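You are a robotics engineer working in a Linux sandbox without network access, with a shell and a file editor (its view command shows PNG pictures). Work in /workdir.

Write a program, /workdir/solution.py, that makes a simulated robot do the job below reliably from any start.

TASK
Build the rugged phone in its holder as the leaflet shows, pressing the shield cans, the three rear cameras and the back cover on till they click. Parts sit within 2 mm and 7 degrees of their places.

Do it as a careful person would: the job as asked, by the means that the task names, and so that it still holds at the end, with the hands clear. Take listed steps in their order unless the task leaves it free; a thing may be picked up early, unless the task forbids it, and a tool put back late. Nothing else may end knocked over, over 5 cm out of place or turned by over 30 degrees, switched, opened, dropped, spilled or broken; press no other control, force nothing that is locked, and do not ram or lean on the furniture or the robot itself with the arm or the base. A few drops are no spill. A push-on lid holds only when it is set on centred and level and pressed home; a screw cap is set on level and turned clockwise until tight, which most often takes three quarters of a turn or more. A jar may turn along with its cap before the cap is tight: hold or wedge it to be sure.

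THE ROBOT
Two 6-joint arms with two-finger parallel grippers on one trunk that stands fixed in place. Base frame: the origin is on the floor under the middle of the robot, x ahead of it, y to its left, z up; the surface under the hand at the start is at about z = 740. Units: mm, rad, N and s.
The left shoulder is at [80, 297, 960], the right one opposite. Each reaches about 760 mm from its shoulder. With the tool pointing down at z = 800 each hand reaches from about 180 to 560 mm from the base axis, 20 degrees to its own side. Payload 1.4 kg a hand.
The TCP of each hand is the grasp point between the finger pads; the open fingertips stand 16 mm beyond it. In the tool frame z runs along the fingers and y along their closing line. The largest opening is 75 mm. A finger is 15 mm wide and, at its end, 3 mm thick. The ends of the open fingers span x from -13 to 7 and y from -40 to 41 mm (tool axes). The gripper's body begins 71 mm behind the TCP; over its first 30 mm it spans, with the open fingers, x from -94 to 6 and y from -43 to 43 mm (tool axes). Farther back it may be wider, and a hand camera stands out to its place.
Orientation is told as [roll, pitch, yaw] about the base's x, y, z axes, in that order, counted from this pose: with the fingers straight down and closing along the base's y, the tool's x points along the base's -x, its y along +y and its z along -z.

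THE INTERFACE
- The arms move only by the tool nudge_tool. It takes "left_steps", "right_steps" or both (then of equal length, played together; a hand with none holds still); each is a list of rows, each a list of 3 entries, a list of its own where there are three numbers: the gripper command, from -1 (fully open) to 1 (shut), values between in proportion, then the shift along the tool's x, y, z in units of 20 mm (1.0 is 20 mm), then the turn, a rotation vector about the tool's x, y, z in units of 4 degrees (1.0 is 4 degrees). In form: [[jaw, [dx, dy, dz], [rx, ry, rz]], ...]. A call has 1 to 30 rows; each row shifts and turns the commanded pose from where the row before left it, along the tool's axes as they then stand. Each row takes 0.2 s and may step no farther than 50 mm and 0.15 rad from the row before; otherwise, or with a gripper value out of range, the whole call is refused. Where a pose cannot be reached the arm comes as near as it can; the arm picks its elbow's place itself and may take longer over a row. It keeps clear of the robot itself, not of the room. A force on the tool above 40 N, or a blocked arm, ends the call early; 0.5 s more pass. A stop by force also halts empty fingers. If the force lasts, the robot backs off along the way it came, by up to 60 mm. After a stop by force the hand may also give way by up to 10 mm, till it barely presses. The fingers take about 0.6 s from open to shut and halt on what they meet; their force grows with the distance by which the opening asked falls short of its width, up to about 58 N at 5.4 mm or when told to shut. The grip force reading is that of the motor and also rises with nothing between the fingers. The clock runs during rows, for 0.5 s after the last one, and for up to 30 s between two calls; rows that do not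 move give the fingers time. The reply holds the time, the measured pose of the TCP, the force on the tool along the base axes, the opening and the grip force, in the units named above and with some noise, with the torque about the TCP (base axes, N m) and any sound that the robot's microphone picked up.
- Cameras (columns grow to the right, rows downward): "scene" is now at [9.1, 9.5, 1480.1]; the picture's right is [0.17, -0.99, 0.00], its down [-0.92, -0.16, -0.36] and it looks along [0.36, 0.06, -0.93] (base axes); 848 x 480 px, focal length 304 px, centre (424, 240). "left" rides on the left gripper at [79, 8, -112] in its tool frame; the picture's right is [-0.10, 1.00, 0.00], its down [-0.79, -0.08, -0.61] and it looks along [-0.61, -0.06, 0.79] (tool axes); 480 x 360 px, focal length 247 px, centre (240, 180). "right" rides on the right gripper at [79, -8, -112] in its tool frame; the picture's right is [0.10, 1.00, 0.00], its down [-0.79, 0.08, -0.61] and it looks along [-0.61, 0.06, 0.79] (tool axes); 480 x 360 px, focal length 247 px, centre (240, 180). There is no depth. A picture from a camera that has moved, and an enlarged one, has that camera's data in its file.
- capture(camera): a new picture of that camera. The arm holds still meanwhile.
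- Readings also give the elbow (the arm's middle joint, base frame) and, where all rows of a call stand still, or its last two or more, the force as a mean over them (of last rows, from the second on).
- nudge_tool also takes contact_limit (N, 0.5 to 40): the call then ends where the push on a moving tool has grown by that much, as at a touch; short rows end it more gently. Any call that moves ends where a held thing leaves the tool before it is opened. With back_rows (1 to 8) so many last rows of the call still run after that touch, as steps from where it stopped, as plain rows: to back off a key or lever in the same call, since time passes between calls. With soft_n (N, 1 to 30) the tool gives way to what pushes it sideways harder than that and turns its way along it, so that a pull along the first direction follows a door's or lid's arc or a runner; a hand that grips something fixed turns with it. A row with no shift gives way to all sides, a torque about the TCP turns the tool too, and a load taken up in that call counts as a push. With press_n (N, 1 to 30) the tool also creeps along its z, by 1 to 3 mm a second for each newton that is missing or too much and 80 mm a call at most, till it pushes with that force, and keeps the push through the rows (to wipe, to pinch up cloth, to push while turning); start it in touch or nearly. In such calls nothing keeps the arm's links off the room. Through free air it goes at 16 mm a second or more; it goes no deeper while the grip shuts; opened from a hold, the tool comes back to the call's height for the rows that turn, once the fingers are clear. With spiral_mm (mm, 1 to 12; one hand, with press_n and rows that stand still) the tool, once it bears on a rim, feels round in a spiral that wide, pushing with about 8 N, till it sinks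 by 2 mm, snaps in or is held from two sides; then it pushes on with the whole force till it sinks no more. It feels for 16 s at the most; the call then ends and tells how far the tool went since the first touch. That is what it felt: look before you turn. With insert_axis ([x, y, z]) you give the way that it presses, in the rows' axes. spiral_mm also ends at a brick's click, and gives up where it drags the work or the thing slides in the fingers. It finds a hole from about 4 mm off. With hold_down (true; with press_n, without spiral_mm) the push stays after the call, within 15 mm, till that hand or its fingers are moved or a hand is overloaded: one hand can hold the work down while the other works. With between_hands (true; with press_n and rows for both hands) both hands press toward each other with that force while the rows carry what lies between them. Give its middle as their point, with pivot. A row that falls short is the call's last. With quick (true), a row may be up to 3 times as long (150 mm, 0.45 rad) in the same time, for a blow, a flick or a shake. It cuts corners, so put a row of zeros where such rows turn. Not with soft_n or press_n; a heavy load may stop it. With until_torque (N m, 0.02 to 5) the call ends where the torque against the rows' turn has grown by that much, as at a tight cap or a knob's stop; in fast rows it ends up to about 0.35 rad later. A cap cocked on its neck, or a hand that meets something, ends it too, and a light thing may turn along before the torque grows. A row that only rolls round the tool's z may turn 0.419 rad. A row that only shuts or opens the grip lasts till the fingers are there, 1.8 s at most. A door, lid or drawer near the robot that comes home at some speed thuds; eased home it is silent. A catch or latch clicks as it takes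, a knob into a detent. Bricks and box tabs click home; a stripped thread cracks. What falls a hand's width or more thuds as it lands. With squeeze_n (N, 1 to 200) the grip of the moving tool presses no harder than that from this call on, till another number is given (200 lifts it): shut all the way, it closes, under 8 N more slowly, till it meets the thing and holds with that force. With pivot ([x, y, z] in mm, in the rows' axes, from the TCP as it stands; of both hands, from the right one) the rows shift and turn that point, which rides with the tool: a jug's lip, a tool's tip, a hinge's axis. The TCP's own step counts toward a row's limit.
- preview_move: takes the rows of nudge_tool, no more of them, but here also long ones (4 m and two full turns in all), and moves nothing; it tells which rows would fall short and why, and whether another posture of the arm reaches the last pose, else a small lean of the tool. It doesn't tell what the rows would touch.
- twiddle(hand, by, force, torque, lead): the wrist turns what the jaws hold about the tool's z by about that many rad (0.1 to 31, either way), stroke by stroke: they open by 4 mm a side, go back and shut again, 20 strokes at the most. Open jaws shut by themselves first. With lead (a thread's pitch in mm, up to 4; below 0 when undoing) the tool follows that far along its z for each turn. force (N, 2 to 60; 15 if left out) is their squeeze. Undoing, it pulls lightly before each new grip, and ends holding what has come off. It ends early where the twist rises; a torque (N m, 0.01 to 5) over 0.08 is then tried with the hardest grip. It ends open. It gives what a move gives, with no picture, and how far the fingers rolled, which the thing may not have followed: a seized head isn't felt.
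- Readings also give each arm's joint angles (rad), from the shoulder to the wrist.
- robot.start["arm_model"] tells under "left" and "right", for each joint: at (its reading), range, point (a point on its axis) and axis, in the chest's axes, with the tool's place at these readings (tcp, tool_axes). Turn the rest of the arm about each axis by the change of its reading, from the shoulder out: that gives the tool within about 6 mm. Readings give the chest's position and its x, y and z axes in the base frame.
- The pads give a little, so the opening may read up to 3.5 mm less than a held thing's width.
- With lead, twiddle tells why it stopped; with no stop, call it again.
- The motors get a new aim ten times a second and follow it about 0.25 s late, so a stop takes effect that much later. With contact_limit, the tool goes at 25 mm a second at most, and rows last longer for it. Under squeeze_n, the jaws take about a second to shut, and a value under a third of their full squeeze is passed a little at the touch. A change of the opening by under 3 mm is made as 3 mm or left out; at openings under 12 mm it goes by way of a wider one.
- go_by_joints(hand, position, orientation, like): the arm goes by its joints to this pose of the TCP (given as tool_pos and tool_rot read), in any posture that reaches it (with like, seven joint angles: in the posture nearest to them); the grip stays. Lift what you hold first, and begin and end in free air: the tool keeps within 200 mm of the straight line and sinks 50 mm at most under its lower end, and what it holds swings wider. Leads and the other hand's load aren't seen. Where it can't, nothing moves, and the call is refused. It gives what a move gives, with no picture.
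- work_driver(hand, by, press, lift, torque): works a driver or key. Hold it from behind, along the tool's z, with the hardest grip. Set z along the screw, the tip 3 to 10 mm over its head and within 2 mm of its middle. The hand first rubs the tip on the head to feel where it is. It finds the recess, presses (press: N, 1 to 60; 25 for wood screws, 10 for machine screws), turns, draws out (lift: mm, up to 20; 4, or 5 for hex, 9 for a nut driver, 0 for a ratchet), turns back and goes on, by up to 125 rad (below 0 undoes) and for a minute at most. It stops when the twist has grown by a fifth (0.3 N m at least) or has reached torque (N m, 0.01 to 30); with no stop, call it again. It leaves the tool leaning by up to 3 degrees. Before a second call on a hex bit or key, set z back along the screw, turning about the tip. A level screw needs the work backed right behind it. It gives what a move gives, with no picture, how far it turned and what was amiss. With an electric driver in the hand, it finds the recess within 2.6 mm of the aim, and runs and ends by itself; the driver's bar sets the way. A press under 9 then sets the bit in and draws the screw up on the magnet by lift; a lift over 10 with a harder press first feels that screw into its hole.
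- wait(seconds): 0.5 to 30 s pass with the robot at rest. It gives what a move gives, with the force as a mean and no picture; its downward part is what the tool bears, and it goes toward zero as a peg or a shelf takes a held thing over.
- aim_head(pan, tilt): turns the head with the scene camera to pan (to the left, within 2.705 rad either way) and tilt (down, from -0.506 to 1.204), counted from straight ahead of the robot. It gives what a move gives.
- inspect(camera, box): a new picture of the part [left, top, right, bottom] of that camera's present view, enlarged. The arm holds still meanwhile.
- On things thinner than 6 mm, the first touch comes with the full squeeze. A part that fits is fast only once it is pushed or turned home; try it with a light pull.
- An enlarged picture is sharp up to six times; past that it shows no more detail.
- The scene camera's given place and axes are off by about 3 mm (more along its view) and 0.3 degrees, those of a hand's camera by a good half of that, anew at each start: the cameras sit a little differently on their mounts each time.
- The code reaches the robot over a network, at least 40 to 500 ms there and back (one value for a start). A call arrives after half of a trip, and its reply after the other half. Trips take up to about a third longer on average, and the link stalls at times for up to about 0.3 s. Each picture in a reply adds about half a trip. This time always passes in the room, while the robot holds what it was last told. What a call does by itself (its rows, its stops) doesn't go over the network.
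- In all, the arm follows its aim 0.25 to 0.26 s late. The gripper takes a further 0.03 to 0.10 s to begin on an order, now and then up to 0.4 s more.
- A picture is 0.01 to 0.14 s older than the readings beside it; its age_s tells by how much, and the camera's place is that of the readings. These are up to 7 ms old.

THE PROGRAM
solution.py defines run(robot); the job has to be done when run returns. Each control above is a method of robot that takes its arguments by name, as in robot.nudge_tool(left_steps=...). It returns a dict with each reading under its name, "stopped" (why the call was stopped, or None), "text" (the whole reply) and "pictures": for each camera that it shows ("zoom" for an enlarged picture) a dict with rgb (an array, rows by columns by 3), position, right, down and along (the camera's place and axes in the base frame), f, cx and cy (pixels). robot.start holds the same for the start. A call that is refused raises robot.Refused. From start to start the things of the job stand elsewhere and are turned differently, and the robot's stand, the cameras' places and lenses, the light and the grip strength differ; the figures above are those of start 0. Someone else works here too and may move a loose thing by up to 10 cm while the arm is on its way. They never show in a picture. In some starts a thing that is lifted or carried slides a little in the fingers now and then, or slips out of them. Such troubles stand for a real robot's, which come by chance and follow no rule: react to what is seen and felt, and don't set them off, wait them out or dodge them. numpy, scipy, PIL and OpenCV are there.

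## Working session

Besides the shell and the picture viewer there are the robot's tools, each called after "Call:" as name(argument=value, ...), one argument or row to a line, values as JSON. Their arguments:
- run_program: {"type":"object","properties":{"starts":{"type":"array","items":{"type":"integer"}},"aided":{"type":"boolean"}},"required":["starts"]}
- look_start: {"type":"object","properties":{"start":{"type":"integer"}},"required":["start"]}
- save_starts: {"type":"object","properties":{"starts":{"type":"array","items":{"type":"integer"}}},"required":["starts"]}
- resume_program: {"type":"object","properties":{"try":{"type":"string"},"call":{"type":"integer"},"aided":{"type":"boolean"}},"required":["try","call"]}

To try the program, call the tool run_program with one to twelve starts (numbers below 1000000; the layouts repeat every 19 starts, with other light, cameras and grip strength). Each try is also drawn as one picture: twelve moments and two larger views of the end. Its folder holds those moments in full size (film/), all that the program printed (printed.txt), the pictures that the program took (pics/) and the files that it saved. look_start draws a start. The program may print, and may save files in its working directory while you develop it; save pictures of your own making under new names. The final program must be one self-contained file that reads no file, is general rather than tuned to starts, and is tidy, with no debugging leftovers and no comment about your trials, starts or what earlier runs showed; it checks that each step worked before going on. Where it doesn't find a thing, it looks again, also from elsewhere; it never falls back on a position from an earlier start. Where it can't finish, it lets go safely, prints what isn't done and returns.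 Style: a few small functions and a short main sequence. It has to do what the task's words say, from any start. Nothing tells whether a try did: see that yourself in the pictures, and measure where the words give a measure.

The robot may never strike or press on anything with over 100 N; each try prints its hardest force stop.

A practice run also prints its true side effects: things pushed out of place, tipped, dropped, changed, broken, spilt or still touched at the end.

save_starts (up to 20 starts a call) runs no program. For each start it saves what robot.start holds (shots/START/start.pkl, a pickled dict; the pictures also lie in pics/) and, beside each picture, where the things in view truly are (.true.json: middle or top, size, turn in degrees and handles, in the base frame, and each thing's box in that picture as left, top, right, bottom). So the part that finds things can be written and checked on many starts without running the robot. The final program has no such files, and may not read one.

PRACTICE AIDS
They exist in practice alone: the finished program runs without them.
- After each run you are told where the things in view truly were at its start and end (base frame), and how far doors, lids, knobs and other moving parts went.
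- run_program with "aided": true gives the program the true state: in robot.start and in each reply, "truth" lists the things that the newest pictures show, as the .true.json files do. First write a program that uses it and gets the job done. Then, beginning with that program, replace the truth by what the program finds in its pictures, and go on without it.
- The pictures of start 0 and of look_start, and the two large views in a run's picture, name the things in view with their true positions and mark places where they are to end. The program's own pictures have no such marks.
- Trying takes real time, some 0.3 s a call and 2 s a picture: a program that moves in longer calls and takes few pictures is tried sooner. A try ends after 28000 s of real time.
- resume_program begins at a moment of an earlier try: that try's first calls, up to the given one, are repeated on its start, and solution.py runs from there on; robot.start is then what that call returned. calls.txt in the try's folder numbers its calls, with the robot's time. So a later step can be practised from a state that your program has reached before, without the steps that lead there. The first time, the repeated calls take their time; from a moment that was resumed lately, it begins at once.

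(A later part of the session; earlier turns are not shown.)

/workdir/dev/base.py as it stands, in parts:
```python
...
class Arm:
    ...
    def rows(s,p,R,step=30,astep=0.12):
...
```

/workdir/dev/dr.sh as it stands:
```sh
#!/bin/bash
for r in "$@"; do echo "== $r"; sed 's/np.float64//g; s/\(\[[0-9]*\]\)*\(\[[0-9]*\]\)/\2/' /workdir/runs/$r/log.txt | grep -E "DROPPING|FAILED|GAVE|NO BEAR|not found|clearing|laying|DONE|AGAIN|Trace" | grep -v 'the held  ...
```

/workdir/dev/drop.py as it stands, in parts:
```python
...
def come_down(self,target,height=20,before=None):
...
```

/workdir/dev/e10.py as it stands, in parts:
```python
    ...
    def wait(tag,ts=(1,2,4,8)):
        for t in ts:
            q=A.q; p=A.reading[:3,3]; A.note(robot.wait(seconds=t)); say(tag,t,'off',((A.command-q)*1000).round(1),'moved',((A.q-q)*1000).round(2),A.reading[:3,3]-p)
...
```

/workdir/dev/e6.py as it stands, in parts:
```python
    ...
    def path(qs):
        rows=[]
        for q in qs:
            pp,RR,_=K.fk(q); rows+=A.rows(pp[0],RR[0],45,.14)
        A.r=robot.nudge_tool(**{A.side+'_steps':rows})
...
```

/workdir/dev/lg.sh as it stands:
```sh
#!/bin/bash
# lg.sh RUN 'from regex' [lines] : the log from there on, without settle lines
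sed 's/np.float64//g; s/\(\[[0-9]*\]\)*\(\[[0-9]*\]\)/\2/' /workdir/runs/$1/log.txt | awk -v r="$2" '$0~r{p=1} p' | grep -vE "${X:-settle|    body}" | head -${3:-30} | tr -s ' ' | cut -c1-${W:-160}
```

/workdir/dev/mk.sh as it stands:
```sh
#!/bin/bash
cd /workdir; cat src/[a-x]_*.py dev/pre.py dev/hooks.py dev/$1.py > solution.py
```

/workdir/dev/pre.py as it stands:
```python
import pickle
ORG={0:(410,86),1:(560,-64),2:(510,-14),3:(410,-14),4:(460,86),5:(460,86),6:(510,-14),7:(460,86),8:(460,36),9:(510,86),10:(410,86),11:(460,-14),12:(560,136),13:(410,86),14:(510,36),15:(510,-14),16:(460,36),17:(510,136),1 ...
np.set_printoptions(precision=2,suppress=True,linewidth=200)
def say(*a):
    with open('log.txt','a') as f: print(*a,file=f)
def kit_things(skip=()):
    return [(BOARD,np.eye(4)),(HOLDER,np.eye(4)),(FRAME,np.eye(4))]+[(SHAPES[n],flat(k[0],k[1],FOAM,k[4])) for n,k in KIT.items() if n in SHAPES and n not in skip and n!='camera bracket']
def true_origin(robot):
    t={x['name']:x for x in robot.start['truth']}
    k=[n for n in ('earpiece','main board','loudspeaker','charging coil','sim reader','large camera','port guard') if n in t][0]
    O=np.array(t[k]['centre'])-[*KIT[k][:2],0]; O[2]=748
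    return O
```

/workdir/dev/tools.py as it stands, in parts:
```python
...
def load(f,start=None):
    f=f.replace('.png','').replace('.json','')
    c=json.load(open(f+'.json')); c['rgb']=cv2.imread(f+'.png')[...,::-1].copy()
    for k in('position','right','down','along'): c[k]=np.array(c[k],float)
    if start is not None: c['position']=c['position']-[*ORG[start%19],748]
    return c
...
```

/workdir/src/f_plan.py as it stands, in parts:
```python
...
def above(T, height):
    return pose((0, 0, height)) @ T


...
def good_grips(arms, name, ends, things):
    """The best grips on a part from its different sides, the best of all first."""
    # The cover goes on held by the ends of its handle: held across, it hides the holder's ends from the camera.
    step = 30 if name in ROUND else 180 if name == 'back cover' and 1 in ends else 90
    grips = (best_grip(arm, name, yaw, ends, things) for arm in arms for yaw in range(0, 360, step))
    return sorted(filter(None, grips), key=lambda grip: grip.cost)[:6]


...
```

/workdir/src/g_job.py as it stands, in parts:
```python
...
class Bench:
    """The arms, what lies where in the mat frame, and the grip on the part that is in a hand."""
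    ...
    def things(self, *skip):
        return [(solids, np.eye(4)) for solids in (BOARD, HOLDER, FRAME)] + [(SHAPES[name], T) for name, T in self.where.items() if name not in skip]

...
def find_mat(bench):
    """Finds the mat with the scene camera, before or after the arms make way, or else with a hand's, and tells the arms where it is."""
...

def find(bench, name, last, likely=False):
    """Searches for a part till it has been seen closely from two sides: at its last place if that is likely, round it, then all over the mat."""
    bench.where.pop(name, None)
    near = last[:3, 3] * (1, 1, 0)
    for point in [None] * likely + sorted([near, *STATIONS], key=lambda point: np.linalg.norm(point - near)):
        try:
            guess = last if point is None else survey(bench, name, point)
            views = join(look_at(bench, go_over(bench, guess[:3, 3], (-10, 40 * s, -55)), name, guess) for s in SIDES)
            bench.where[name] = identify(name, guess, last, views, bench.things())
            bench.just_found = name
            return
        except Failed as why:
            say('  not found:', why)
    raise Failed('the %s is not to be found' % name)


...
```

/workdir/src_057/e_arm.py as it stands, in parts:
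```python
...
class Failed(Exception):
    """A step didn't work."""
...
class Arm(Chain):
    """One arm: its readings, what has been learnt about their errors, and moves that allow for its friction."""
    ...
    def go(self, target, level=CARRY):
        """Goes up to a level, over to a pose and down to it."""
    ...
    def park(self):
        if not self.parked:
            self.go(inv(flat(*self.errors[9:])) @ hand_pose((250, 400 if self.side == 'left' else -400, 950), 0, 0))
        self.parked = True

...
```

View /workdir/v/a.png

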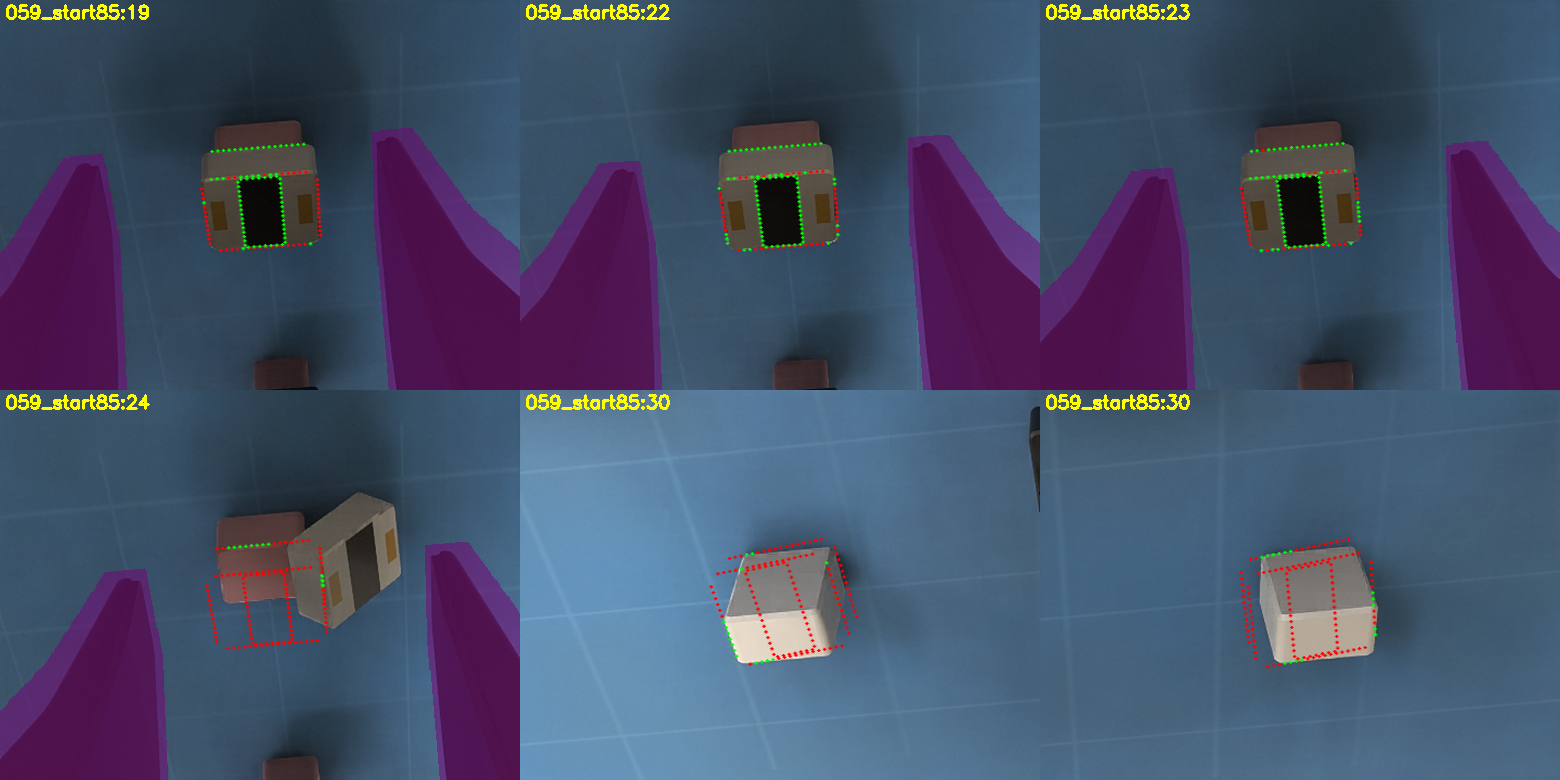

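```bash
cd /workdir && grep -h "crept" runs/05[0-9]_*/log.txt | sed 's/.*crept//' | tr -s ' ' | tr '\n' ';' | cut -c1-2500; echo; grep -c "crept" runs/05[4-9]_*/log.txt | grep -v ":0" | tr '\n' ' '; echo; grep -h "gripped" runs/05[0-9]_*/log.txt | wc -l; grep -h " ev " runs/05[4-9]_*/log.txt | sed 's/.* ev //' | sort -n | tr '\n' ' '
```

```text
 [-0.16 -0.63 -1.38]; [0.35 1.37 1.47]; [ 0.65 -0.69 1.51]; [-0. 0.76 2.09]; [-0.59 -2.62 1.47]; [-1.27 -0.76 1.74]; [1.01 2.19 1.17]; [-2.57 -0.55 -4.59]; [ 0.61 -0.7 1.29]; [ 1.41 -0.02 1.75]; [0.61 0.79 2.29]; [ 0.17 -0.08 -1.55]; [ 0.05 -0.77 1.36]; [-0.91 0.21 -1.43]; [-1.08 -0.59 1.2 ]; [2.17 1.2 3.51]; [-0.96 0.64 -1.19]; [ 0.86 0.64 -1.92]; [ 0.64 -1.49 2.2 ]; [ 0.26 0.1 -4.19]; [-1.08 0.37 -1.61]; [-0.69 -0.25 -1.54]; [0.8 1.15 2.7 ]; [ 4.52 -3.41 4.34]; [ 0.14 1.98 -1.19]; [ 1.34 -1.82 1.58]; [ 1.65 -0.86 2.72]; [-0.69 -1.14 2.17]; [-1.35 -0.22 -1.51]; [-1.2 0.85 -1.88]; [ 0.67 -0.16 1.75]; [0.8 1.65 2.4 ]; [ 0.92 -0.75 2.09]; [-0.43 0.8 1.45]; [ 0.96 -0.37 1.37]; [1.47 0.68 1.99]; [ 0.38 -0.95 1.56]; [0.42 2.55 1.26]; [0.91 1.04 1.89]; [0.27 0.43 1.78]; [2.13 0.5 1.84]; [-0.36 -2.03 1.57]; [-0.52 4.77 4.07]; [ 1.36 -0.39 3.05];

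runs/054_start21/log.txt:1 runs/054_start26/log.txt:1 runs/054_start37/log.txt:1 runs/055_start33/log.txt:1 runs/055_start50/log.txt:3 runs/055_start51/log.txt:1 runs/055_start58/log.txt:1 runs/056_start61/log.txt:1 runs/056_start62/log.txt:1 runs/056_start63/log.txt:2 runs/056_start64/log.txt:1 runs/056_start65/log.txt:1 runs/056_start66/log.txt:1 runs/056_start68/log.txt:1 runs/056_start74/log.txt:4 runs/057_start17/log.txt:3 runs/057_start6/log.txt:7 runs/057_start8/log.txt:1 runs/058_start1/log.txt:1 runs/058_start8/log.txt:1 runs/059_start76/log.txt:1 runs/059_start80/log.txt:4 runs/059_start82/log.txt:3 runs/059_start85/log.txt:1 runs/059_start96/log.txt:1 
950
-0.91 -0.82 -0.62 -0.43 -0.35 -0.04 -0.03 -0.02 0.0 0.01 0.01 0.01 0.03 0.05 0.05 0.06 0.06 0.06 0.06 0.08 0.1 0.1 0.11 0.12 0.13 0.13 0.14 0.14 0.15 0.15 0.15 0.16 0.16 0.18 0.18 0.18 0.19 0.2 0.22 0.23 0.23 0.25 0.26 0.29 0.31 0.31 0.31 0.32 0.34 0.35 0.35 0.42 0.48 0.49 0.51 0.51 0.52 0.53 0.53 0.53 0.53 0.53 0.53 0.54 0.54 0.56 0.56 0.59 0.59 0.61 0.63 0.65 0.66 0.68 0.69 0.69 0.69 0.69 0.71 0.71 0.71 0.71 0.72 0.72 0.72 0.72 0.72 0.72 0.72 0.73 0.73 0.73 0.73 0.73 0.73 0.73 0.73 0.74 0.74 0.74 0.74 0.75 0.75 0.75 0.76 0.76 0.77 0.8 0.81 0.83 0.84 0.85 0.86 0.86 
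```

```bash
cd /workdir && head -5 runs/059_start85/calls.txt; grep -n "" runs/059_start85/calls.txt | awk '$2>245 && $2<330' | head -5; ls runs/059_start85 | grep -v loc
```

```text
1 0.9 s go_by_joints
2 2.1 s go_by_joints
3 2.5 s capture
4 8.2 s go_by_joints
5 8.6 s preview_move
123:123 245.7 s nudge_tool
124:124 246.1 s capture
125:125 246.8 s inspect
126:126 250.5 s nudge_tool
127:127 251.6 s go_by_joints
calls.txt
film
film.png
log.txt
pics
printed.txt
solution.py
truth.pkl
```

```bash
cd /workdir && cat > dev/jlog.py <<'EOF'
# logs the joints at every call, and stops after a part
UPTO='headphone socket'
_note=Arm.note
def note(self,reply):
    q0=getattr(self,'q',None); _note(self,reply)
    if hasattr(self,'command'): say('      J',self.side,round(reply['clock'],1),'dq',(self.q-q0)*1000,'cmd-q',(self.command-self.q)*1000,'bias',self.drag[:,0]*1000,'fr',self.drag[:,1]*1000)
Arm.note=note
_fit=fit_part
def fit_part(bench,name):
    _fit(bench,name)
    if name==UPTO: raise Failed('enough')
_run2=run
def run(robot):
    cap=robot.capture
    def capture(**k):
        r=cap(**k)
        if k['camera']!='scene' and k['camera']+'_tool_pos' in r: say('      C',k['camera'],r['clock'],r[k['camera']+'_tool_pos'])
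        return r
    robot.capture=capture
    nud=robot.nudge_tool
    def nudge_tool(**k):
        r=nud(**k); s='left' if 'left_steps' in k else 'right'
        say('      N',s,r['clock'],r[s+'_tool_pos'],len(k[s+'_steps']),r[s+'_force']); return r
    robot.nudge_tool=nudge_tool
    np.set_printoptions(precision=1)
    _run2(robot)
EOF
sed -i 's/^def find(bench, name, last, likely=False):/def find(bench, name, last, likely=False):/' src/g_job.py
cat >> dev/jlog.py <<'EOF'
_find=find
def find(bench,name,last,likely=False):
    if name==UPTO: raise robot_stop
    _find(bench,name,last,likely)
robot_stop=Failed('enough')
EOF
dev/mk.sh jlog
```

```text
(no output)
```

Call:
run_program(
  starts=[85],
  aided=true,
)

```text
start 85: the program ran to its end; ended at 376 s after 188 calls; force stops 0; side effects: none; picture: runs/060_start85/film.png
truly, at the start (base frame, mm): earpiece middle [553.0, 311.0, 759.0], turned 0.0 degrees; selfie camera middle [553.0, 361.0, 759.0], turned -90.0 degrees; headphone socket middle [553.0, 408.0, 759.0], turned -90.0 degrees; loudspeaker middle [553.0, -169.0, 759.0], turned -90.0 degrees; vibration motor middle [553.0, -229.0, 759.0], turned -90.0 degrees; sim reader middle [488.0, -169.0, 759.0], turned 0.0 degrees; antenna strip middle [498.0, -229.0, 759.0], turned -90.0 degrees; antenna strip middle [453.0, -229.0, 759.0], turned -90.0 degrees; main board middle [513.0, 246.0, 758.0], turned -90.0 degrees; camera bracket middle [338.0, 270.0, 753.0], turned 122.0 degrees; charge port board middle [383.0, -169.0, 758.0], turned -90.0 degrees; port guard middle [383.0, -229.0, 759.0], turned -90.0 degrees; flat battery middle [523.0, -82.0, 760.0], turned -90.0 degrees; charging coil middle [388.0, -84.0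, 758.0], turned -90.0 degrees; long shield can middle [483.0, 311.0, 758.0], turned -90.0 degrees; short shield can middle [483.0, 361.0, 758.0], turned 0.0 degrees
truly, at the end (base frame, mm): earpiece middle [553.0, 311.0, 759.0], turned 0.0 degrees; selfie camera middle [553.0, 361.0, 759.0], turned -90.0 degrees; headphone socket middle [484.0, 160.0, 767.0], turned -90.0 degrees; main board middle [510.0, 134.0, 768.0], turned -90.0 degrees; camera bracket middle [326.0, 326.0, 751.0], turned 123.0 degrees; charge port board middle [383.0, -169.0, 758.0], turned -90.0 degrees; port guard middle [383.0, -229.0, 759.0], turned -90.0 degrees; flat battery middle [523.0, -82.0, 760.0], turned -90.0 degrees; charging coil middle [388.0, -84.0, 758.0], turned -90.0 degrees; long shield can middle [483.0, 311.0, 758.0], turned -90.0 degrees; short shield can middle [483.0, 361.0, 758.0], turned 0.0 degrees; large camera middle [413.0, 311.0, 760.0], turned -90.0 degrees; medium camera middle [413.0, 361.0, 760.0], turned -90.0 degrees; small camera middle [413.0, 408.0, 760.0], turned -90.0 degrees; rugged back cover middle [368.0, 86.0, 760.0], turned -90.0 degrees; phone job board middle [448.0, 86.0, 752.0], turned -90.0 degrees
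Stopped because enough. Not fitted: headphone socket, earpiece, selfie camera, long shield can, short shield can, large camera, medium camera, small camera, camera bracket, loudspeaker, vibration motor, sim reader, charge port board, port guard, far antenna strip, near antenna strip, battery, charging coil, back cover.
```

```bash
cd /workdir && W=170 X='zzz' dev/lg.sh 060_start85 'DONE main' 75 | grep -v "^ N"
```

```text
DONE main board 248
headphone socket left 270 5 cost 0.41 [(22.0), (12.0)] clock 278.3
 J left 282.9 dq [ 12.1 -13.9 -36.5 53.4 42.3 11.9] cmd-q [ 5.4 -22.6 -2.3 3.2 3. 1.6] bias [-0.6 -0.2 -2.5 -0.2 -1.8 -1.6] fr [ 4.3 12.9 8.7 6.9 8.3 4.8]
 J left 284.1 dq [ 1.9 -1.6 -1. 4.4 -0.7 0. ] cmd-q [ 3.4 -21. -1.3 -1.2 3.7 1.6] bias [-0.6 -0.2 -2.5 -0.2 -1.8 -1.6] fr [ 4.3 12.9 8.7 6.9 8.3 4.8]
 J left 291.0 dq [ -530.7 16.9 56. 12.5 -177.9 -2094.2] cmd-q [-1.5 -1. -2.9 -5.4 -3.1 -3.7] bias [-0.6 -0.2 -2.5 -0.2 -1.8 -1.6] fr [ 4.3 12.9 8.7 6.9 8.3 4.8]
 J left 292.7 dq [ 2. -2.2 2.8 -3.9 0.6 1.3] cmd-q [-3.5 1.2 -5.7 -1.5 -3.7 -5. ] bias [-0.6 -0.2 -2.5 -0.2 -1.8 -1.6] fr [ 4.3 12.9 8.7 6.9 8.3 4.8]
[25] see [0.7 0.7] 0.93 [ 0.1 -0.5 -0. ] [ 0. 0. -0.1]
 settle 0 [ 1.7 0.1 14.3]
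 J left 297.4 dq [ -3.5 14.6 21.8 -40.9 -1.5 -11.9] cmd-q [-2.4 7.5 -8.1 0. -2.1 1.9] bias [-2.2 1. -5.4 -1.4 -3.3 -3.4] fr [ 4.3 12.9 8.7 6.9 8.3 4.8]
 settle 1 [0.2 0.9 2.2]
 J left 300.8 dq [ 1. 12.3 1.5 -4.8 1. 7.9] cmd-q [ -3.4 -1.7 -10.9 5.5 -2.6 -4.2] bias [-2.2 4.1 -6.7 -0.7 -2.8 -1.6] fr [ 4.3 12.9 8.7 6.9 8.3 4.8]
 settle 2 [ 0.8 -1.1 -3.9]
 J left 304.2 dq [ -0.4 -4.2 -10.8 9.8 1.2 0.2] cmd-q [-3.4 0.6 -1.5 -2.2 -3.7 -5. ] bias [-2.6 2.2 -8.1 1.3 -2.7 -2.2] fr [ 4.3 12.9 8.7 6.9 8.3 4.8]
[26] see [0.8 0.7] 0.78 [ 0. 0. -0.] [ 0. -0. 0.]
 settle 0 [0.4 1.2 0.9]
 J left 309.0 dq [-1.2 -8.3 13.5 -7.2 0.6 -1. ] cmd-q [ -3. 8.3 -11.6 3.4 -3.9 -4.8] bias [-2.7 1.8 -6.4 0.4 -2.9 -2.8] fr [ 4.3 12.9 8.7 6.9 8.3 4.8]
 settle 1 [-0. 0. 1.6]
 J left 312.3 dq [ 0.1 7.9 -11.4 6.4 -4.6 -1. ] cmd-q [-3.2 1.7 -1.3 -2.4 0.6 -4.2] bias [-2.8 3.2 -7.5 1.1 -3.1 -3.2] fr [ 4.3 12.9 8.7 6.9 8.3 4.8]
 settle 2 [0.7 0.8 0.5]
 J left 315.6 dq [-1.7 4.4 5.6 -2.9 1.1 -1.6] cmd-q [-1.5 -2.9 -5.8 -0.1 0.2 -2.8] bias [-2.9 2.9 -6.4 0.4 -2.5 -3.4] fr [ 4.3 12.9 8.7 6.9 8.3 4.8]
[27] see [0.8 0.7] 0.7 [-0. 0. -0.] [ 0. -0. 0.]
 settle 0 [ 0.3 -1. -2.7]
 J left 320.4 dq [-0.5 -5.6 -3.4 -2.9 0.8 -2.2] cmd-q [-1.3 2. -2.2 3.3 0.4 -0.1] bias [-2.7 2. -6.3 0.3 -2.1 -3.3] fr [ 4.3 12.9 8.7 6.9 8.3 4.8]
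 settle 1 [-0.5 2. 0.7]
 J left 323.8 dq [3.9 2.9 2.5 1.8 3.4 2.9] cmd-q [-5. -0.9 -4.1 1.9 -2.7 -2.6] bias [-2.5 2. -5.7 0.8 -1.7 -2.9] fr [ 4.3 12.9 8.7 6.9 8.3 4.8]
 settle 2 [ 1. 0.4 -1.1]
 J left 327.1 dq [-3.8 -4.9 6.3 -3.7 -4.5 -0.3] cmd-q [ -1.5 3.6 -10.2 5.8 1.7 -2.3] bias [-2.8 1.6 -5.5 0.9 -1.8 -2.8] fr [ 4.3 12.9 8.7 6.9 8.3 4.8]
[28] see [0.8 0.7] 0.72 [ 0. -0.1 -0. ] [-0. 0. 0.]
 settle 0 [-0.1 -0.1 -0.5]
 J left 331.0 dq [ 0. -1. 1.6 -2.6 -0.3 0.2] cmd-q [ -1.5 4.6 -11.8 8.4 2. -2.5] bias [-2.6 1.8 -6.1 1.5 -1.4 -2.8] fr [ 4.3 12.9 8.7 6.9 8.3 4.8]
 gripped 14.0 of 15 in hand [ 0.1 -0.2 0.4] [-0.3 0.2 -0.1]
 J left 333.4 dq [ 33. -38.1 -64.3 107.1 80.1 25.4] cmd-q [ -1.6 -18.3 -10.1 10.8 6.9 -1. ] bias [-2.6 1.8 -6.1 1.5 -1.4 -2.8] fr [ 4.3 12.9 8.7 6.9 8.3 4.8]
 J left 334.5 dq [-1.6 -1.5 1.2 2.4 0.2 -1.6] cmd-q [ -0. -16.8 -11.3 8.4 6.7 0.6] bias [-2.6 1.8 -6.1 1.5 -1.4 -2.8] fr [ 4.3 12.9 8.7 6.9 8.3 4.8]
 J left 339.9 dq [ 524.6 -182.4 409. -280.6 -71.7 535. ] cmd-q [-2. 2. -1.3 -1.6 -2.5 -2.5] bias [-2.6 1.8 -6.1 1.5 -1.4 -2.8] fr [ 4.3 12.9 8.7 6.9 8.3 4.8]
 settle 0 [-1.5 1.3 5.8]
 J left 344.7 dq [ 4.5 15.7 3.7 -12. 1.4 4.4] cmd-q [ 0.4 -3.6 2.8 -5. 3.7 -3.1] bias [-2.4 1.9 -2.2 -1. -2.1 -2.7] fr [ 4.3 12.9 8.7 6.9 8.3 4.8]
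 settle 1 [-0.3 -0.4 -1.4]
 J left 349.2 dq [ -2.3 -3.1 11.7 -23. -2.1 -9.2] cmd-q [-2.5 9.1 4.5 -1.7 -5.4 0.7] bias [-1.6 -0.6 0. -2.8 0.2 -2.8] fr [ 4.3 12.9 8.7 6.9 8.3 4.8]
 down 0 rim 1.5 1.7 [0.8 0.8] [ 2.2 -0. 2.4] [-0. -0.5 -0.3] F [ 0.4 -0.6 2.1] width 14.0
 settle 0 [ 0. 2.1 -2.6]
 J left 354.1 dq [ 6. -1.5 -9. 17.4 12.9 10.4] cmd-q [-2.9 -0.8 2.9 -2.5 -5.3 -4.9] bias [-1.6 -0.6 0. -2.8 0.2 -2.8] fr [ 4.3 12.9 8.7 6.9 8.3 4.8]
 settle 1 [-0.1 0.9 0.5]
 J left 358.6 dq [ -6.7 5.7 10.3 -14. -16.4 -8.3] cmd-q [-2.5 5.5 4.6 -6.3 -4. -2.4] bias [-1.9 -0.7 0.9 -2.7 -1.4 -3.3] fr [ 4.3 12.9 8.7 6.9 8.3 4.8]
 down 1 rim 1.5 1.7 [0.8 0.8] [-0.1 0.6 0.3] [-0. 0.1 -0.1] F [-0.9 -0.4 2.2] width 14.0
 J left 361.8 dq [ 0.7 2.3 -4.6 -0.6 1.2 1. ] cmd-q [-3.2 3.1 9.2 -5.7 -5.3 -3.4] bias [-1.9 -0.7 0.9 -2.7 -1.4 -3.3] fr [ 4.3 12.9 8.7 6.9 8.3 4.8]
 released [0. 0. 0.] [ 1.3 -0.3 0.1] 0.0
 J left 364.1 dq [ 6.2 -12.8 -22. 41.1 21.3 1.6] cmd-q [ 7.4 -20.6 -8.2 9. 13.4 8.4] bias [-1.9 -0.7 0.9 -2.7 -1.4 -3.3] fr [ 4.3 12.9 8.7 6.9 8.3 4.8]
[29] see [0.9 0.8] 0.87 [ 0. -0.3 0.1] [-0.3 -0.9 0.3]
 left [-0.1 0.4 0.1] [-0.3 -0.9 0.2]
GAVE UP enough
 J left 368.2 dq [ 10.1 -18.5 -29. 55. 37.1 1.8] cmd-q [ 7.4 -21.1 -8.9 8.7 7.3 11.1] bias [-1.9 -0.7 0.9 -2.7 -1.4 -3.3] fr [ 4.3 12.9 8.7 6.9 8.3 4.8]
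 J left 369.3 dq [ 3.8 -3.8 0.8 1.4 2. 3.8] cmd-q [ 3.6 -17.3 -9.7 7.3 5.3 7.3] bias [-1.9 -0.7 0.9 -2.7 -1.4 -3.3] fr [ 4.3 12.9 8.7 6.9 8.3 4.8]
```

```bash
cd /workdir && W=170 X='zzz' dev/lg.sh 060_start85 'DONE main' 75 | grep -E "^ (N|C)|gripped|see" | head -40
```

```text
 N left 282.9 [510.2, 131.8, 812.3] 7 [-2.6, 1.2, -0.8]
 N left 291.0 [552.9, 415.0, 791.8] 30 [-3.9, -0.8, 0.5]
 N left 292.7 [553.5, 414.2, 792.2] 3 [4.5, 1.3, -0.2]
[25] see [0.7 0.7] 0.93 [ 0.1 -0.5 -0. ] [ 0. 0. -0.1]
 N left 297.4 [554.3, 415.8, 780.1] 12 [-5.3, -0.6, -0.3]
 N left 300.8 [552.5, 415.2, 773.8] 12 [-2.0, -1.2, 0.2]
 N left 304.2 [554.2, 415.9, 778.5] 12 [-1.1, -0.7, 0.3]
[26] see [0.8 0.7] 0.78 [ 0. 0. -0.] [ 0. -0. 0.]
 N left 309.0 [553.1, 416.4, 779.2] 12 [0.6, -0.3, -0.3]
 N left 312.3 [553.9, 415.7, 778.1] 12 [-3.8, -1.9, 0.3]
 N left 315.6 [551.9, 416.4, 774.6] 12 [-2.9, -1.0, 0.2]
[27] see [0.8 0.7] 0.7 [-0. 0. -0.] [ 0. -0. 0.]
 N left 320.4 [554.7, 417.3, 778.3] 12 [-5.2, -1.1, 0.7]
 N left 323.8 [553.2, 415.6, 776.3] 12 [-0.6, 0.4, -0.9]
 N left 327.1 [552.7, 416.7, 777.0] 12 [-0.7, -0.2, 0.0]
[28] see [0.8 0.7] 0.72 [ 0. -0.1 -0. ] [-0. 0. 0.]
 N left 331.0 [553.0, 416.7, 777.1] 2 [2.0, 0.6, -0.2]
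 gripped 14.0 of 15 in hand [ 0.1 -0.2 0.4] [-0.3 0.2 -0.1]
 N left 333.4 [553.1, 413.7, 812.9] 7 [-0.2, -0.4, -0.6]
 N left 339.9 [485.2, 158.8, 794.0] 22 [-0.2, 0.5, 0.2]
 N left 344.7 [483.5, 157.5, 786.5] 12 [-3.7, 1.1, -0.2]
 N left 349.2 [486.0, 157.4, 785.2] 18 [0.4, -0.6, 2.1]
 N left 354.1 [484.7, 157.2, 788.1] 12 [-0.6, 0.4, 0.2]
 N left 358.6 [483.9, 157.9, 783.0] 18 [-0.9, -0.4, 2.2]
 N left 361.8 [485.1, 157.3, 783.1] 2 [0.7, -0.8, 0.8]
 N left 364.1 [485.3, 158.1, 794.0] 7 [-0.4, 0.9, -1.4]
[29] see [0.9 0.8] 0.87 [ 0. -0.3 0.1] [-0.3 -0.9 0.3]
 N left 368.2 [485.5, 159.9, 809.6] 7 [-0.6, 0.4, -1.0]
 N left 375.8 [269.0, 405.0, 966.1] 26 [0.6, 0.8, 0.6]
```

```bash
cd /workdir && ls runs/059_start85/pics | head -8; python3 - <<'EOF'
import json,glob,os,numpy as np
np.set_printoptions(precision=2,suppress=True)
for run in ('059_start85','059_start80','059_start82'):
    fs=sorted(glob.glob('/workdir/runs/%s/pics/*.json'%run),key=lambda f:int(os.path.basename(f).split('_')[0]))
    js=[(os.path.basename(f),json.load(open(f))) for f in fs]
    if run=='059_start85': print(js[10])
    d=[]
    for (a,ja),(b,jb) in zip(js,js[1:]):
        if 'zoom' in b and 'zoom' not in a and 'position' in ja:
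            d.append(np.linalg.norm(np.subtract(ja['position'],jb['position'])))
    print(run,len(d),np.percentile(d,(50,90,99,100)))
EOF
```

```text
000_left.json
000_left.png
000_right.json
000_right.png
000_scene.json
000_scene.png
003_scene.json
003_scene.png
('054_right.json', {'position': [261.8, 40.7, 916.4], 'right': [-0.1161, 0.9932, -0.0043], 'down': [0.6257, 0.0765, 0.7762], 'along': [0.7713, 0.0875, -0.6304], 'f': 246.6, 'cx': 240.0, 'cy': 180.0, 'age_s': 0.034})
059_start85 52 [0.   0.1  0.14 0.14]
059_start80 139 [0.   0.11 0.27 0.49]
059_start82 161 [0.   0.14 0.95 1.98]
```

```bash
cd /workdir && cat > dev/creep.py <<'EOF'
def run(robot):
    bench=Bench(robot); find_mat(bench); rng=np.random.default_rng(0); rows=[]
    for arm,names in zip(bench.arms,(('headphone socket','large camera','earpiece'),('loudspeaker','port guard','vibration motor'))):
        for name in names:
            grip=good_grips([arm],name,{0:bench.where[name]},bench.things(name))[0]
            target=above(bench.where[name]@grip.hand,35); arm.jaw=37; arm.go(target)
            for k in range(12):
                arm.come_down(target); ps=[arm.reading[:3,3]]; qs=[arm.q]; res=arm.command-arm.q-arm.drag[:,0]
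                for what in (('still','shut','still','open'),('wait','shut','still','open'),('shut','still','still','open'))[k%3]:
                    if what=='wait': arm.note(robot.wait(seconds=1.5))
                    elif what=='still': arm.grip(arm.jaw)
                    elif what=='shut': arm.grip(14,squeeze_n=30)
                    else: arm.grip(37)
                    ps.append(arm.reading[:3,3]); qs.append(arm.q)
                rows.append((k%3,np.diff(ps,axis=0),np.diff(qs,axis=0),res))
        arm.park()
    pickle.dump(rows,open('creep.pkl','wb'))
EOF
dev/mk.sh creep
```

```text
(no output)
```

Call:
run_program(
  starts=[85,80],
  aided=true,
)

```text
start 85: the program ran to its end; ended at 796 s after 391 calls; force stops 0; side effects: none; picture: runs/061_start85/film.png
truly, at the start (base frame, mm): earpiece middle [553.0, 311.0, 759.0], turned 0.0 degrees; selfie camera middle [553.0, 361.0, 759.0], turned -90.0 degrees; headphone socket middle [553.0, 408.0, 759.0], turned -90.0 degrees; loudspeaker middle [553.0, -169.0, 759.0], turned -90.0 degrees; vibration motor middle [553.0, -229.0, 759.0], turned -90.0 degrees; sim reader middle [488.0, -169.0, 759.0], turned 0.0 degrees; antenna strip middle [498.0, -229.0, 759.0], turned -90.0 degrees; antenna strip middle [453.0, -229.0, 759.0], turned -90.0 degrees; main board middle [513.0, 246.0, 758.0], turned -90.0 degrees; camera bracket middle [338.0, 270.0, 753.0], turned 122.0 degrees; charge port board middle [383.0, -169.0, 758.0], turned -90.0 degrees; port guard middle [383.0, -229.0, 759.0], turned -90.0 degrees; flat battery middle [523.0, -82.0, 760.0], turned -90.0 degrees; charging coil middle [388.0, -84.0, 758.0], turned -90.0 degrees; long shield can middle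 [483.0, 311.0, 758.0], turned -90.0 degrees; short shield can middle [483.0, 361.0, 758.0], turned 0.0 degrees
truly, at the end (base frame, mm): earpiece middle [553.0, 311.0, 759.0], turned 0.0 degrees; selfie camera middle [553.0, 361.0, 759.0], turned -90.0 degrees; headphone socket middle [553.0, 408.0, 759.0], turned -90.0 degrees; loudspeaker middle [553.0, -169.0, 759.0], turned -90.0 degrees; vibration motor middle [553.0, -229.0, 759.0], turned -90.0 degrees; sim reader middle [488.0, -169.0, 759.0], turned 0.0 degrees; antenna strip middle [453.0, -229.0, 759.0], turned -90.0 degrees; main board middle [513.0, 246.0, 758.0], turned -90.0 degrees; camera bracket middle [338.0, 270.0, 753.0], turned 122.0 degrees; charge port board middle [383.0, -169.0, 758.0], turned -90.0 degrees; port guard middle [383.0, -229.0, 759.0], turned -90.0 degrees; flat battery middle [523.0, -82.0, 760.0], turned -90.0 degrees; charging coil middle [388.0, -84.0, 758.0], turned -90.0 degrees; long shield can middle [483.0, 311.0, 758.0], turned -90.0 degrees; short shield can middle [483.0, 361.0, 758.0], turned 0.0 degrees; large camera middle [413.0, 311.0, 760.0], turned -90.0 degrees

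start 80: the program ran to its end; ended at 743 s after 394 calls; force stops 0; side effects: none; picture: runs/061_start80/film.png
truly, at the start (base frame, mm): earpiece middle [503.0, 311.0, 759.0], turned 0.0 degrees; selfie camera middle [503.0, 361.0, 759.0], turned -90.0 degrees; headphone socket middle [503.0, 408.0, 759.0], turned -90.0 degrees; loudspeaker middle [503.0, -169.0, 759.0], turned -90.0 degrees; vibration motor middle [503.0, -229.0, 759.0], turned -90.0 degrees; sim reader middle [438.0, -169.0, 759.0], turned 0.0 degrees; antenna strip middle [448.0, -229.0, 759.0], turned -90.0 degrees; antenna strip middle [403.0, -229.0, 759.0], turned -90.0 degrees; main board middle [463.0, 246.0, 758.0], turned -90.0 degrees; camera bracket middle [379.0, 231.0, 753.0], turned 175.0 degrees; charge port board middle [333.0, -169.0, 758.0], turned -90.0 degrees; port guard middle [333.0, -229.0, 759.0], turned -90.0 degrees; flat battery middle [473.0, -82.0, 760.0], turned -90.0 degrees; charging coil middle [338.0, -84.0, 758.0], turned -90.0 degrees; long shield can middle [433.0, 311.0, 758.0], turned -90.0 degrees; short shield can middle [433.0, 361.0, 758.0], turned 0.0 degrees
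truly, at the end (base frame, mm): earpiece middle [503.0, 311.0, 759.0], turned 0.0 degrees; selfie camera middle [503.0, 361.0, 759.0], turned -90.0 degrees; headphone socket middle [503.0, 408.0, 759.0], turned -90.0 degrees; loudspeaker middle [503.0, -169.0, 759.0], turned -90.0 degrees; vibration motor middle [503.0, -229.0, 759.0], turned -90.0 degrees; sim reader middle [438.0, -169.0, 759.0], turned 0.0 degrees; antenna strip middle [448.0, -229.0, 759.0], turned -90.0 degrees; antenna strip middle [403.0, -229.0, 759.0], turned -90.0 degrees; main board middle [463.0, 246.0, 758.0], turned -90.0 degrees; camera bracket middle [379.0, 231.0, 753.0], turned 175.0 degrees; charge port board middle [333.0, -169.0, 758.0], turned -90.0 degrees; port guard middle [333.0, -229.0, 759.0], turned -90.0 degrees; flat battery middle [473.0, -82.0, 760.0], turned -90.0 degrees; charging coil middle [338.0, -84.0, 758.0], turned -90.0 degrees; long shield can middle [433.0, 311.0, 758.0], turned -90.0 degrees; short shield can middle [433.0, 361.0, 758.0], turned 0.0 degrees
```

```bash
cd /workdir && python3 - <<'EOF'
import pickle,numpy as np
np.set_printoptions(precision=2,suppress=True,linewidth=200)
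for st in (85,80):
    rows=pickle.load(open('runs/061_start%d/creep.pkl'%st,'rb'))
    for m,names in enumerate((('still','shut','still','open'),('wait','shut','still','open'),('shut','still','still','open'))):
        d=np.array([np.linalg.norm(r[1],axis=1) for r in rows if r[0]==m])
        print(st,names,'mean',d.mean(0),'max',d.max(0))
    big=[r for r in rows if np.linalg.norm(r[1],axis=1).max()>1.8]
    for r in big[:6]:
        k=np.linalg.norm(r[1],axis=1).argmax()
        print('   ',r[0],k,r[1][k],'dq',(r[2][k]*1000).round(1),'res',(r[3]*1000).round(1))
EOF
```

```text
85 ('still', 'shut', 'still', 'open') mean [0.75 1.93 0.06 0.5 ] max [ 4.21 10.64  0.22  1.56]
85 ('wait', 'shut', 'still', 'open') mean [0.69 1.74 0.08 0.88] max [3.11 6.53 0.17 3.79]
85 ('shut', 'still', 'still', 'open') mean [1.22 0.07 0.06 0.52] max [6.38 0.32 0.14 2.75]
    0 1 [-1.24 -0.32 -3.81] dq [ 0.4 10.3 -5.   3.7  0.9  0.1] res [-2.   2.6  1.5  0.8 -2.  -2.2]
    1 1 [-0.93 -0.2  -2.5 ] dq [  0.1  -2.3  14.4 -10.3   0.8   2. ] res [-0.8 -5.2  3.1 -1.8  1.  -1.3]
    0 1 [-2.03 -0.76 -3.61] dq [-0.1  2.6  9.4 -3.2 -2.6 -2.4] res [-2.8  2.  -0.7 -0.9 -0.4 -2.8]
    1 1 [-2.63 -0.88 -5.91] dq [-0.  11.1  1.7  1.9 -2.2 -1.6] res [-1.7  4.3 11.4 -5.1 -2.1 -2.1]
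    1 3 [-0.53 -0.18 -1.8 ] dq [ 0.6 -0.1  7.4 -5.5  1.5  0.5] res [ 0.4 -0.9  5.4 -4.6 -1.8 -1.2]
    2 0 [-1.95 -0.9  -6.01] dq [  1.6   4.8  14.6 -10.6   2.    0.3] res [ 0.9  2.  -3.   0.8  2.9 -1.5]
80 ('still', 'shut', 'still', 'open') mean [0.21 0.58 0.06 0.28] max [0.58 1.82 0.3  1.4 ]
80 ('wait', 'shut', 'still', 'open') mean [0.27 0.58 0.06 0.19] max [0.58 1.35 0.16 0.54]
80 ('shut', 'still', 'still', 'open') mean [0.59 0.05 0.04 0.13] max [1.83 0.17 0.14 0.4 ]
    0 1 [1.66 0.2  0.7 ] dq [-0.8  0.2 -4.2 -0.   0.1  2.2] res [ 0.6  1.4 -2.   1.9  0.  -0.1]
    2 0 [1.18 0.73 1.2 ] dq [ 0.7 -2.  -1.6 -1.6 -1.3 -0.3] res [ 0.4 -1.6  3.5 -4.6 -1.   2.5]
```

```bash
cd /workdir && python3 - <<'EOF'
import pickle,numpy as np
np.set_printoptions(precision=1,suppress=True,linewidth=220)
rows=pickle.load(open('runs/061_start85/creep.pkl','rb'))
for i,r in enumerate(rows[:26]):
    print(i,r[0],'res',r[3][1:4]*1000,'dq',*[(x[1:4]*1000) for x in r[2]],'dz',r[1][:,2])
for st in (85,80):
  rows=pickle.load(open('runs/061_start%d/creep.pkl'%st,'rb'))
  for b in range(6):
    print(st,b,np.mean([r[1].sum(0) for r in rows[12*b:12*b+12]],0),np.std([r[1].sum(0) for r in rows[12*b:12*b+12]],0))
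EOF
```

```text
0 0 res [2.6 1.5 0.8] dq [ 0.9 -2.5  1.6] [10.3 -5.   3.7] [0. 0. 0.] [0.4 0.1 1. ] dz [ 0.2 -3.8  0.  -0.2]
1 1 res [-5.2  3.1 -1.8] dq [ 0.7 -1.1  0.3] [ -2.3  14.4 -10.3] [ 0.9 -2.1  1.3] [ 2.4 -5.8  3.5] dz [-0.1 -2.5  0.1  0.3]
2 2 res [ -0.1 -18.3   8.4] dq [-0.7 -4.7  1.9] [-0.1 -0.3  0.3] [ 0.9 -1.8  0.9] [-1.   1.6 -1. ] dz [1.5 0.1 0.  0.1]
3 0 res [ 2.  -0.7 -0.9] dq [ 0.9 -3.4  2.5] [ 2.6  9.4 -3.2] [ 0.8 -1.5  0.7] [-3.5  4.8 -3.2] dz [ 0.4 -3.6  0.   0.5]
4 1 res [ 4.3 11.4 -5.1] dq [ 1.9 -3.7  1.8] [11.1  1.7  1.9] [0. 0. 0.] [-4.4 -4.2 -0.2] dz [ 0.  -5.9  0.   3.2]
5 2 res [ 1.2 -1.1  0.2] dq [  4.7 -11.1   6.5] [0. 0. 0.] [ 0.   0.3 -0.4] [-2.8  1.9 -0. ] dz [ 0.5  0.  -0.1  0.9]
6 0 res [-2.9  5.  -4.5] dq [ 0.8 -1.9  1.1] [ 1.9 -3.4  2.4] [0. 0. 0.] [-2.2  4.7 -2.3] dz [ 0.1 -0.1  0.  -0.1]
7 1 res [-0.9  5.4 -4.6] dq [-1.2 -2.  -2.8] [ 3.  -6.7  5.4] [-3.5  6.9 -5.1] [-0.1  7.4 -5.5] dz [ 1.1  0.2  0.  -1.8]
8 2 res [ 2.  -3.   0.8] dq [  4.8  14.6 -10.6] [-0.1 -0.3  0.3] [0. 0. 0.] [-2.   0.3  1.7] dz [-6.   0.1  0.   0.9]
9 0 res [  2.4 -11.1   3.4] dq [-0.8  1.5 -0.7] [ -1.9  16.1 -12.4] [ 0.9 -2.1  1.2] [-1.2  1.6 -2.1] dz [ 0.  -3.1  0.1  0.2]
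10 1 res [ 4.4 -0.7 -1.1] dq [-2.5  4.1 -3.6] [-0.4  0.8 -2.4] [0. 0. 0.] [ 2.5  7.9 -3.5] dz [ 0.2  0.   0.  -3.2]
11 2 res [-2.7 15.7 -6.3] dq [-1.4  8.2 -3.4] [0. 0. 0.] [ 0.2 -0.  -0.2] [-0.7  1.4 -0.7] dz [-1.4  0.  -0.1  0. ]
12 0 res [-0.6  1.5  2.1] dq [ 0.3 -0.5  0.2] [ 0.1 -0.7  0.5] [0. 0. 0.] [ 0. -0.  0.] dz [0.  0.1 0.  0. ]
13 1 res [-1.6  4.6 -5.2] dq [-1.5  1.8 -2.2] [ 0.8 -1.2  1.4] [ 0.3 -0.5  0.2] [ 0.1 -0.7  0.6] dz [0.1 0.  0.  0.1]
14 2 res [-2.6  2.5 -1.6] dq [-0.4  0.1 -0.7] [ 0.3 -0.5  0.2] [-0.5  0.7 -1.2] [-0.5  0.5  0.1] dz [ 0.1  0.  -0.   0.1]
15 0 res [-0.7 -0.3  0. ] dq [ 0.6 -1.1  0.4] [ 0.4 -1.7  0.3] [0. 0. 0.] [ 0.3 -0.5  0.2] dz [0.  0.2 0.  0. ]
16 1 res [-3.2  0.8  2.2] dq [ 0.7 -1.1  0.4] [ 0.1 -0.7  0.5] [ 0.1 -0.7  0.5] [ 0.2 -0.7  0.6] dz [0.  0.1 0.1 0.1]
17 2 res [-2.   3.3 -1.4] dq [-1.2  1.4 -2.2] [ 0.1 -0.7  0.6] [0. 0. 0.] [ 0.3 -0.5  0.2] dz [0.1 0.1 0.  0. ]
18 0 res [ 1.1 -4.2  0.6] dq [ 0.1 -0.7  0.5] [ 0.1 -0.7  0.6] [0. 0. 0.] [ 0.3 -0.6  0.2] dz [0.1 0.1 0.  0. ]
19 1 res [-1.9  2.4 -1.5] dq [ 0.5 -0.4 -0.1] [ 0.2  0.2 -0.3] [0. 0. 0.] [ 0.1 -0.1  0. ] dz [-0.1 -0.1  0.   0. ]
20 2 res [-0.  -1.3  2.6] dq [ 0.3 -0.5  0.2] [0. 0. 0.] [0. 0. 0.] [-0.  0. -0.] dz [0. 0. 0. 0.]
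21 0 res [0.5 2.1 0.5] dq [ 0.3 -0.5  0.2] [ 0.2  0.1 -0.3] [-0.  0. -0.] [ 0.1 -0.6  0.5] dz [ 0.  -0.1  0.   0.1]
22 1 res [-0.9 -1.2 -2.1] dq [-0.9  0.9 -1.9] [ 1.1 -2.8  0.7] [0. 0. 0.] [ 0.4 -0.6  0.2] dz [0.1 0.2 0.  0. ]
23 2 res [-0.9  3.5 -1.2] dq [ 1.7 -2.1  2.5] [0. 0. 0.] [ 0.3 -0.5  0.2] [-1.7  2.6 -2.9] dz [-0.1  0.   0.  -0. ]
24 0 res [-4.9  4.   2.9] dq [-1.4 16.7 -9.4] [-0.3 -8.7  9. ] [0. 0. 0.] [-2.9  5.7 -1.7] dz [-3.5  2.3  0.   0. ]
25 1 res [ 1.7 -5.9  0.7] dq [ 0.3 -7.3  0.2] [-2.5 10.3 -9.8] [ 3.  -5.7  4.7] [-2.3  4.9 -2.6] dz [ 1.7 -1.4 -0.  -0.1]
85 0 [-0.6  0.1 -1.8] [1.  0.5 1.9]
85 1 [ 0.4 -0.   0.1] [0.3 0.3 0.2]
85 2 [ 0.4 -0.2 -0.3] [1.4 0.3 1.3]
85 3 [0.2 0.1 0.2] [1.4 0.4 3.1]
85 4 [ 0.1  0.1 -0. ] [0.4 0.2 0.1]
85 5 [0.6 0.  0.4] [1.  0.7 1.6]
80 0 [0.2 0.1 0.1] [0.4 0.2 0.3]
80 1 [ 0.7 -0.   0.2] [0.6 0.3 0.2]
80 2 [0.2 0.1 0.3] [0.5 0.2 0.4]
80 3 [0.5 0.2 0.1] [0.5 0.3 0.8]
80 4 [ 0.2 -0.   0.1] [0.4 0.2 0.1]
80 5 [0.4 0.3 0.2] [0.6 0.3 0.4]
```

```bash
cd /workdir && ls -d runs/05[4569]_* | wc -l; for r in runs/05[4569]_*; do grep -H "FAILED" $r/log.txt | sed 's/np.float64//g; s/runs.//; s/.log.txt:\(\[[0-9]*\]\)*FAILED//; s/\[(.left.*//; s/stopped in row//; s/; the commanded.*//' | uniq -c | head -5 | sed 's/^ *//' | cut -c1-110; done
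```

```text
40
1 054_start21 long shield can the long shield can lies amiss 
1 054_start25 far antenna strip the far antenna strip lies amiss 
1 054_start30 small camera the small camera lies amiss 
1 054_start30 camera bracket the camera bracket is not where it was 
1 054_start34 battery the battery lies amiss 
2 054_start41 back cover the back cover does not seat 
1 055_start40 battery  15 (right hand): the held thing left the tool
1 055_start50 sim reader the fingers do not get round the sim reader 
1 055_start51 battery the fingers do not get round the battery 
1 055_start58 camera bracket the camera bracket is not where it was 
1 055_start58 far antenna strip the far antenna strip lies amiss 
9 055_start58 far antenna strip no grip suits the far antenna strip 
1 055_start60 port guard the port guard lies amiss 
1 056_start62 charge port board the charge port board lies amiss 
1 056_start65 port guard the port guard lies amiss 
1 056_start68 port guard  16 (right hand): the force on the tool passed its limit at 40 N (the readings are fr
1 056_start74 charge port board  8 (left hand): the held thing left the tool
1 056_start75 loudspeaker the loudspeaker lies amiss 
1 056_start75 back cover the fingers do not get round the back cover 
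1 056_start77 short shield can the short shield can lies amiss 
1 056_start77 camera bracket the camera bracket lies amiss 
1 056_start77 battery  6 (right hand): the held thing left the tool
1 059_start76 back cover the back cover lies amiss 
8 059_start76 back cover the fingers missed the back cover 
1 059_start79 camera bracket the camera bracket does not seat 
1 059_start79 port guard the port guard lies amiss 
1 059_start82 charge port board  3 (right hand): the held thing left the tool
4 059_start82 charge port board no grip suits the charge port board 
1 059_start84 short shield can the short shield can lies amiss 
1 059_start84 large camera the large camera does not seat 
1 059_start85 headphone socket the fingers missed the headphone socket 
2 059_start86 charging coil the charging coil does not seat 
3 059_start86 back cover the fingers missed the back cover 
1 059_start88 port guard the port guard is not where it was 
1 059_start96 short shield can  2 (right hand): the held thing left the tool
1 059_start96 large camera the large camera is not where it was 
1 059_start96 medium camera the medium camera lies amiss 
```

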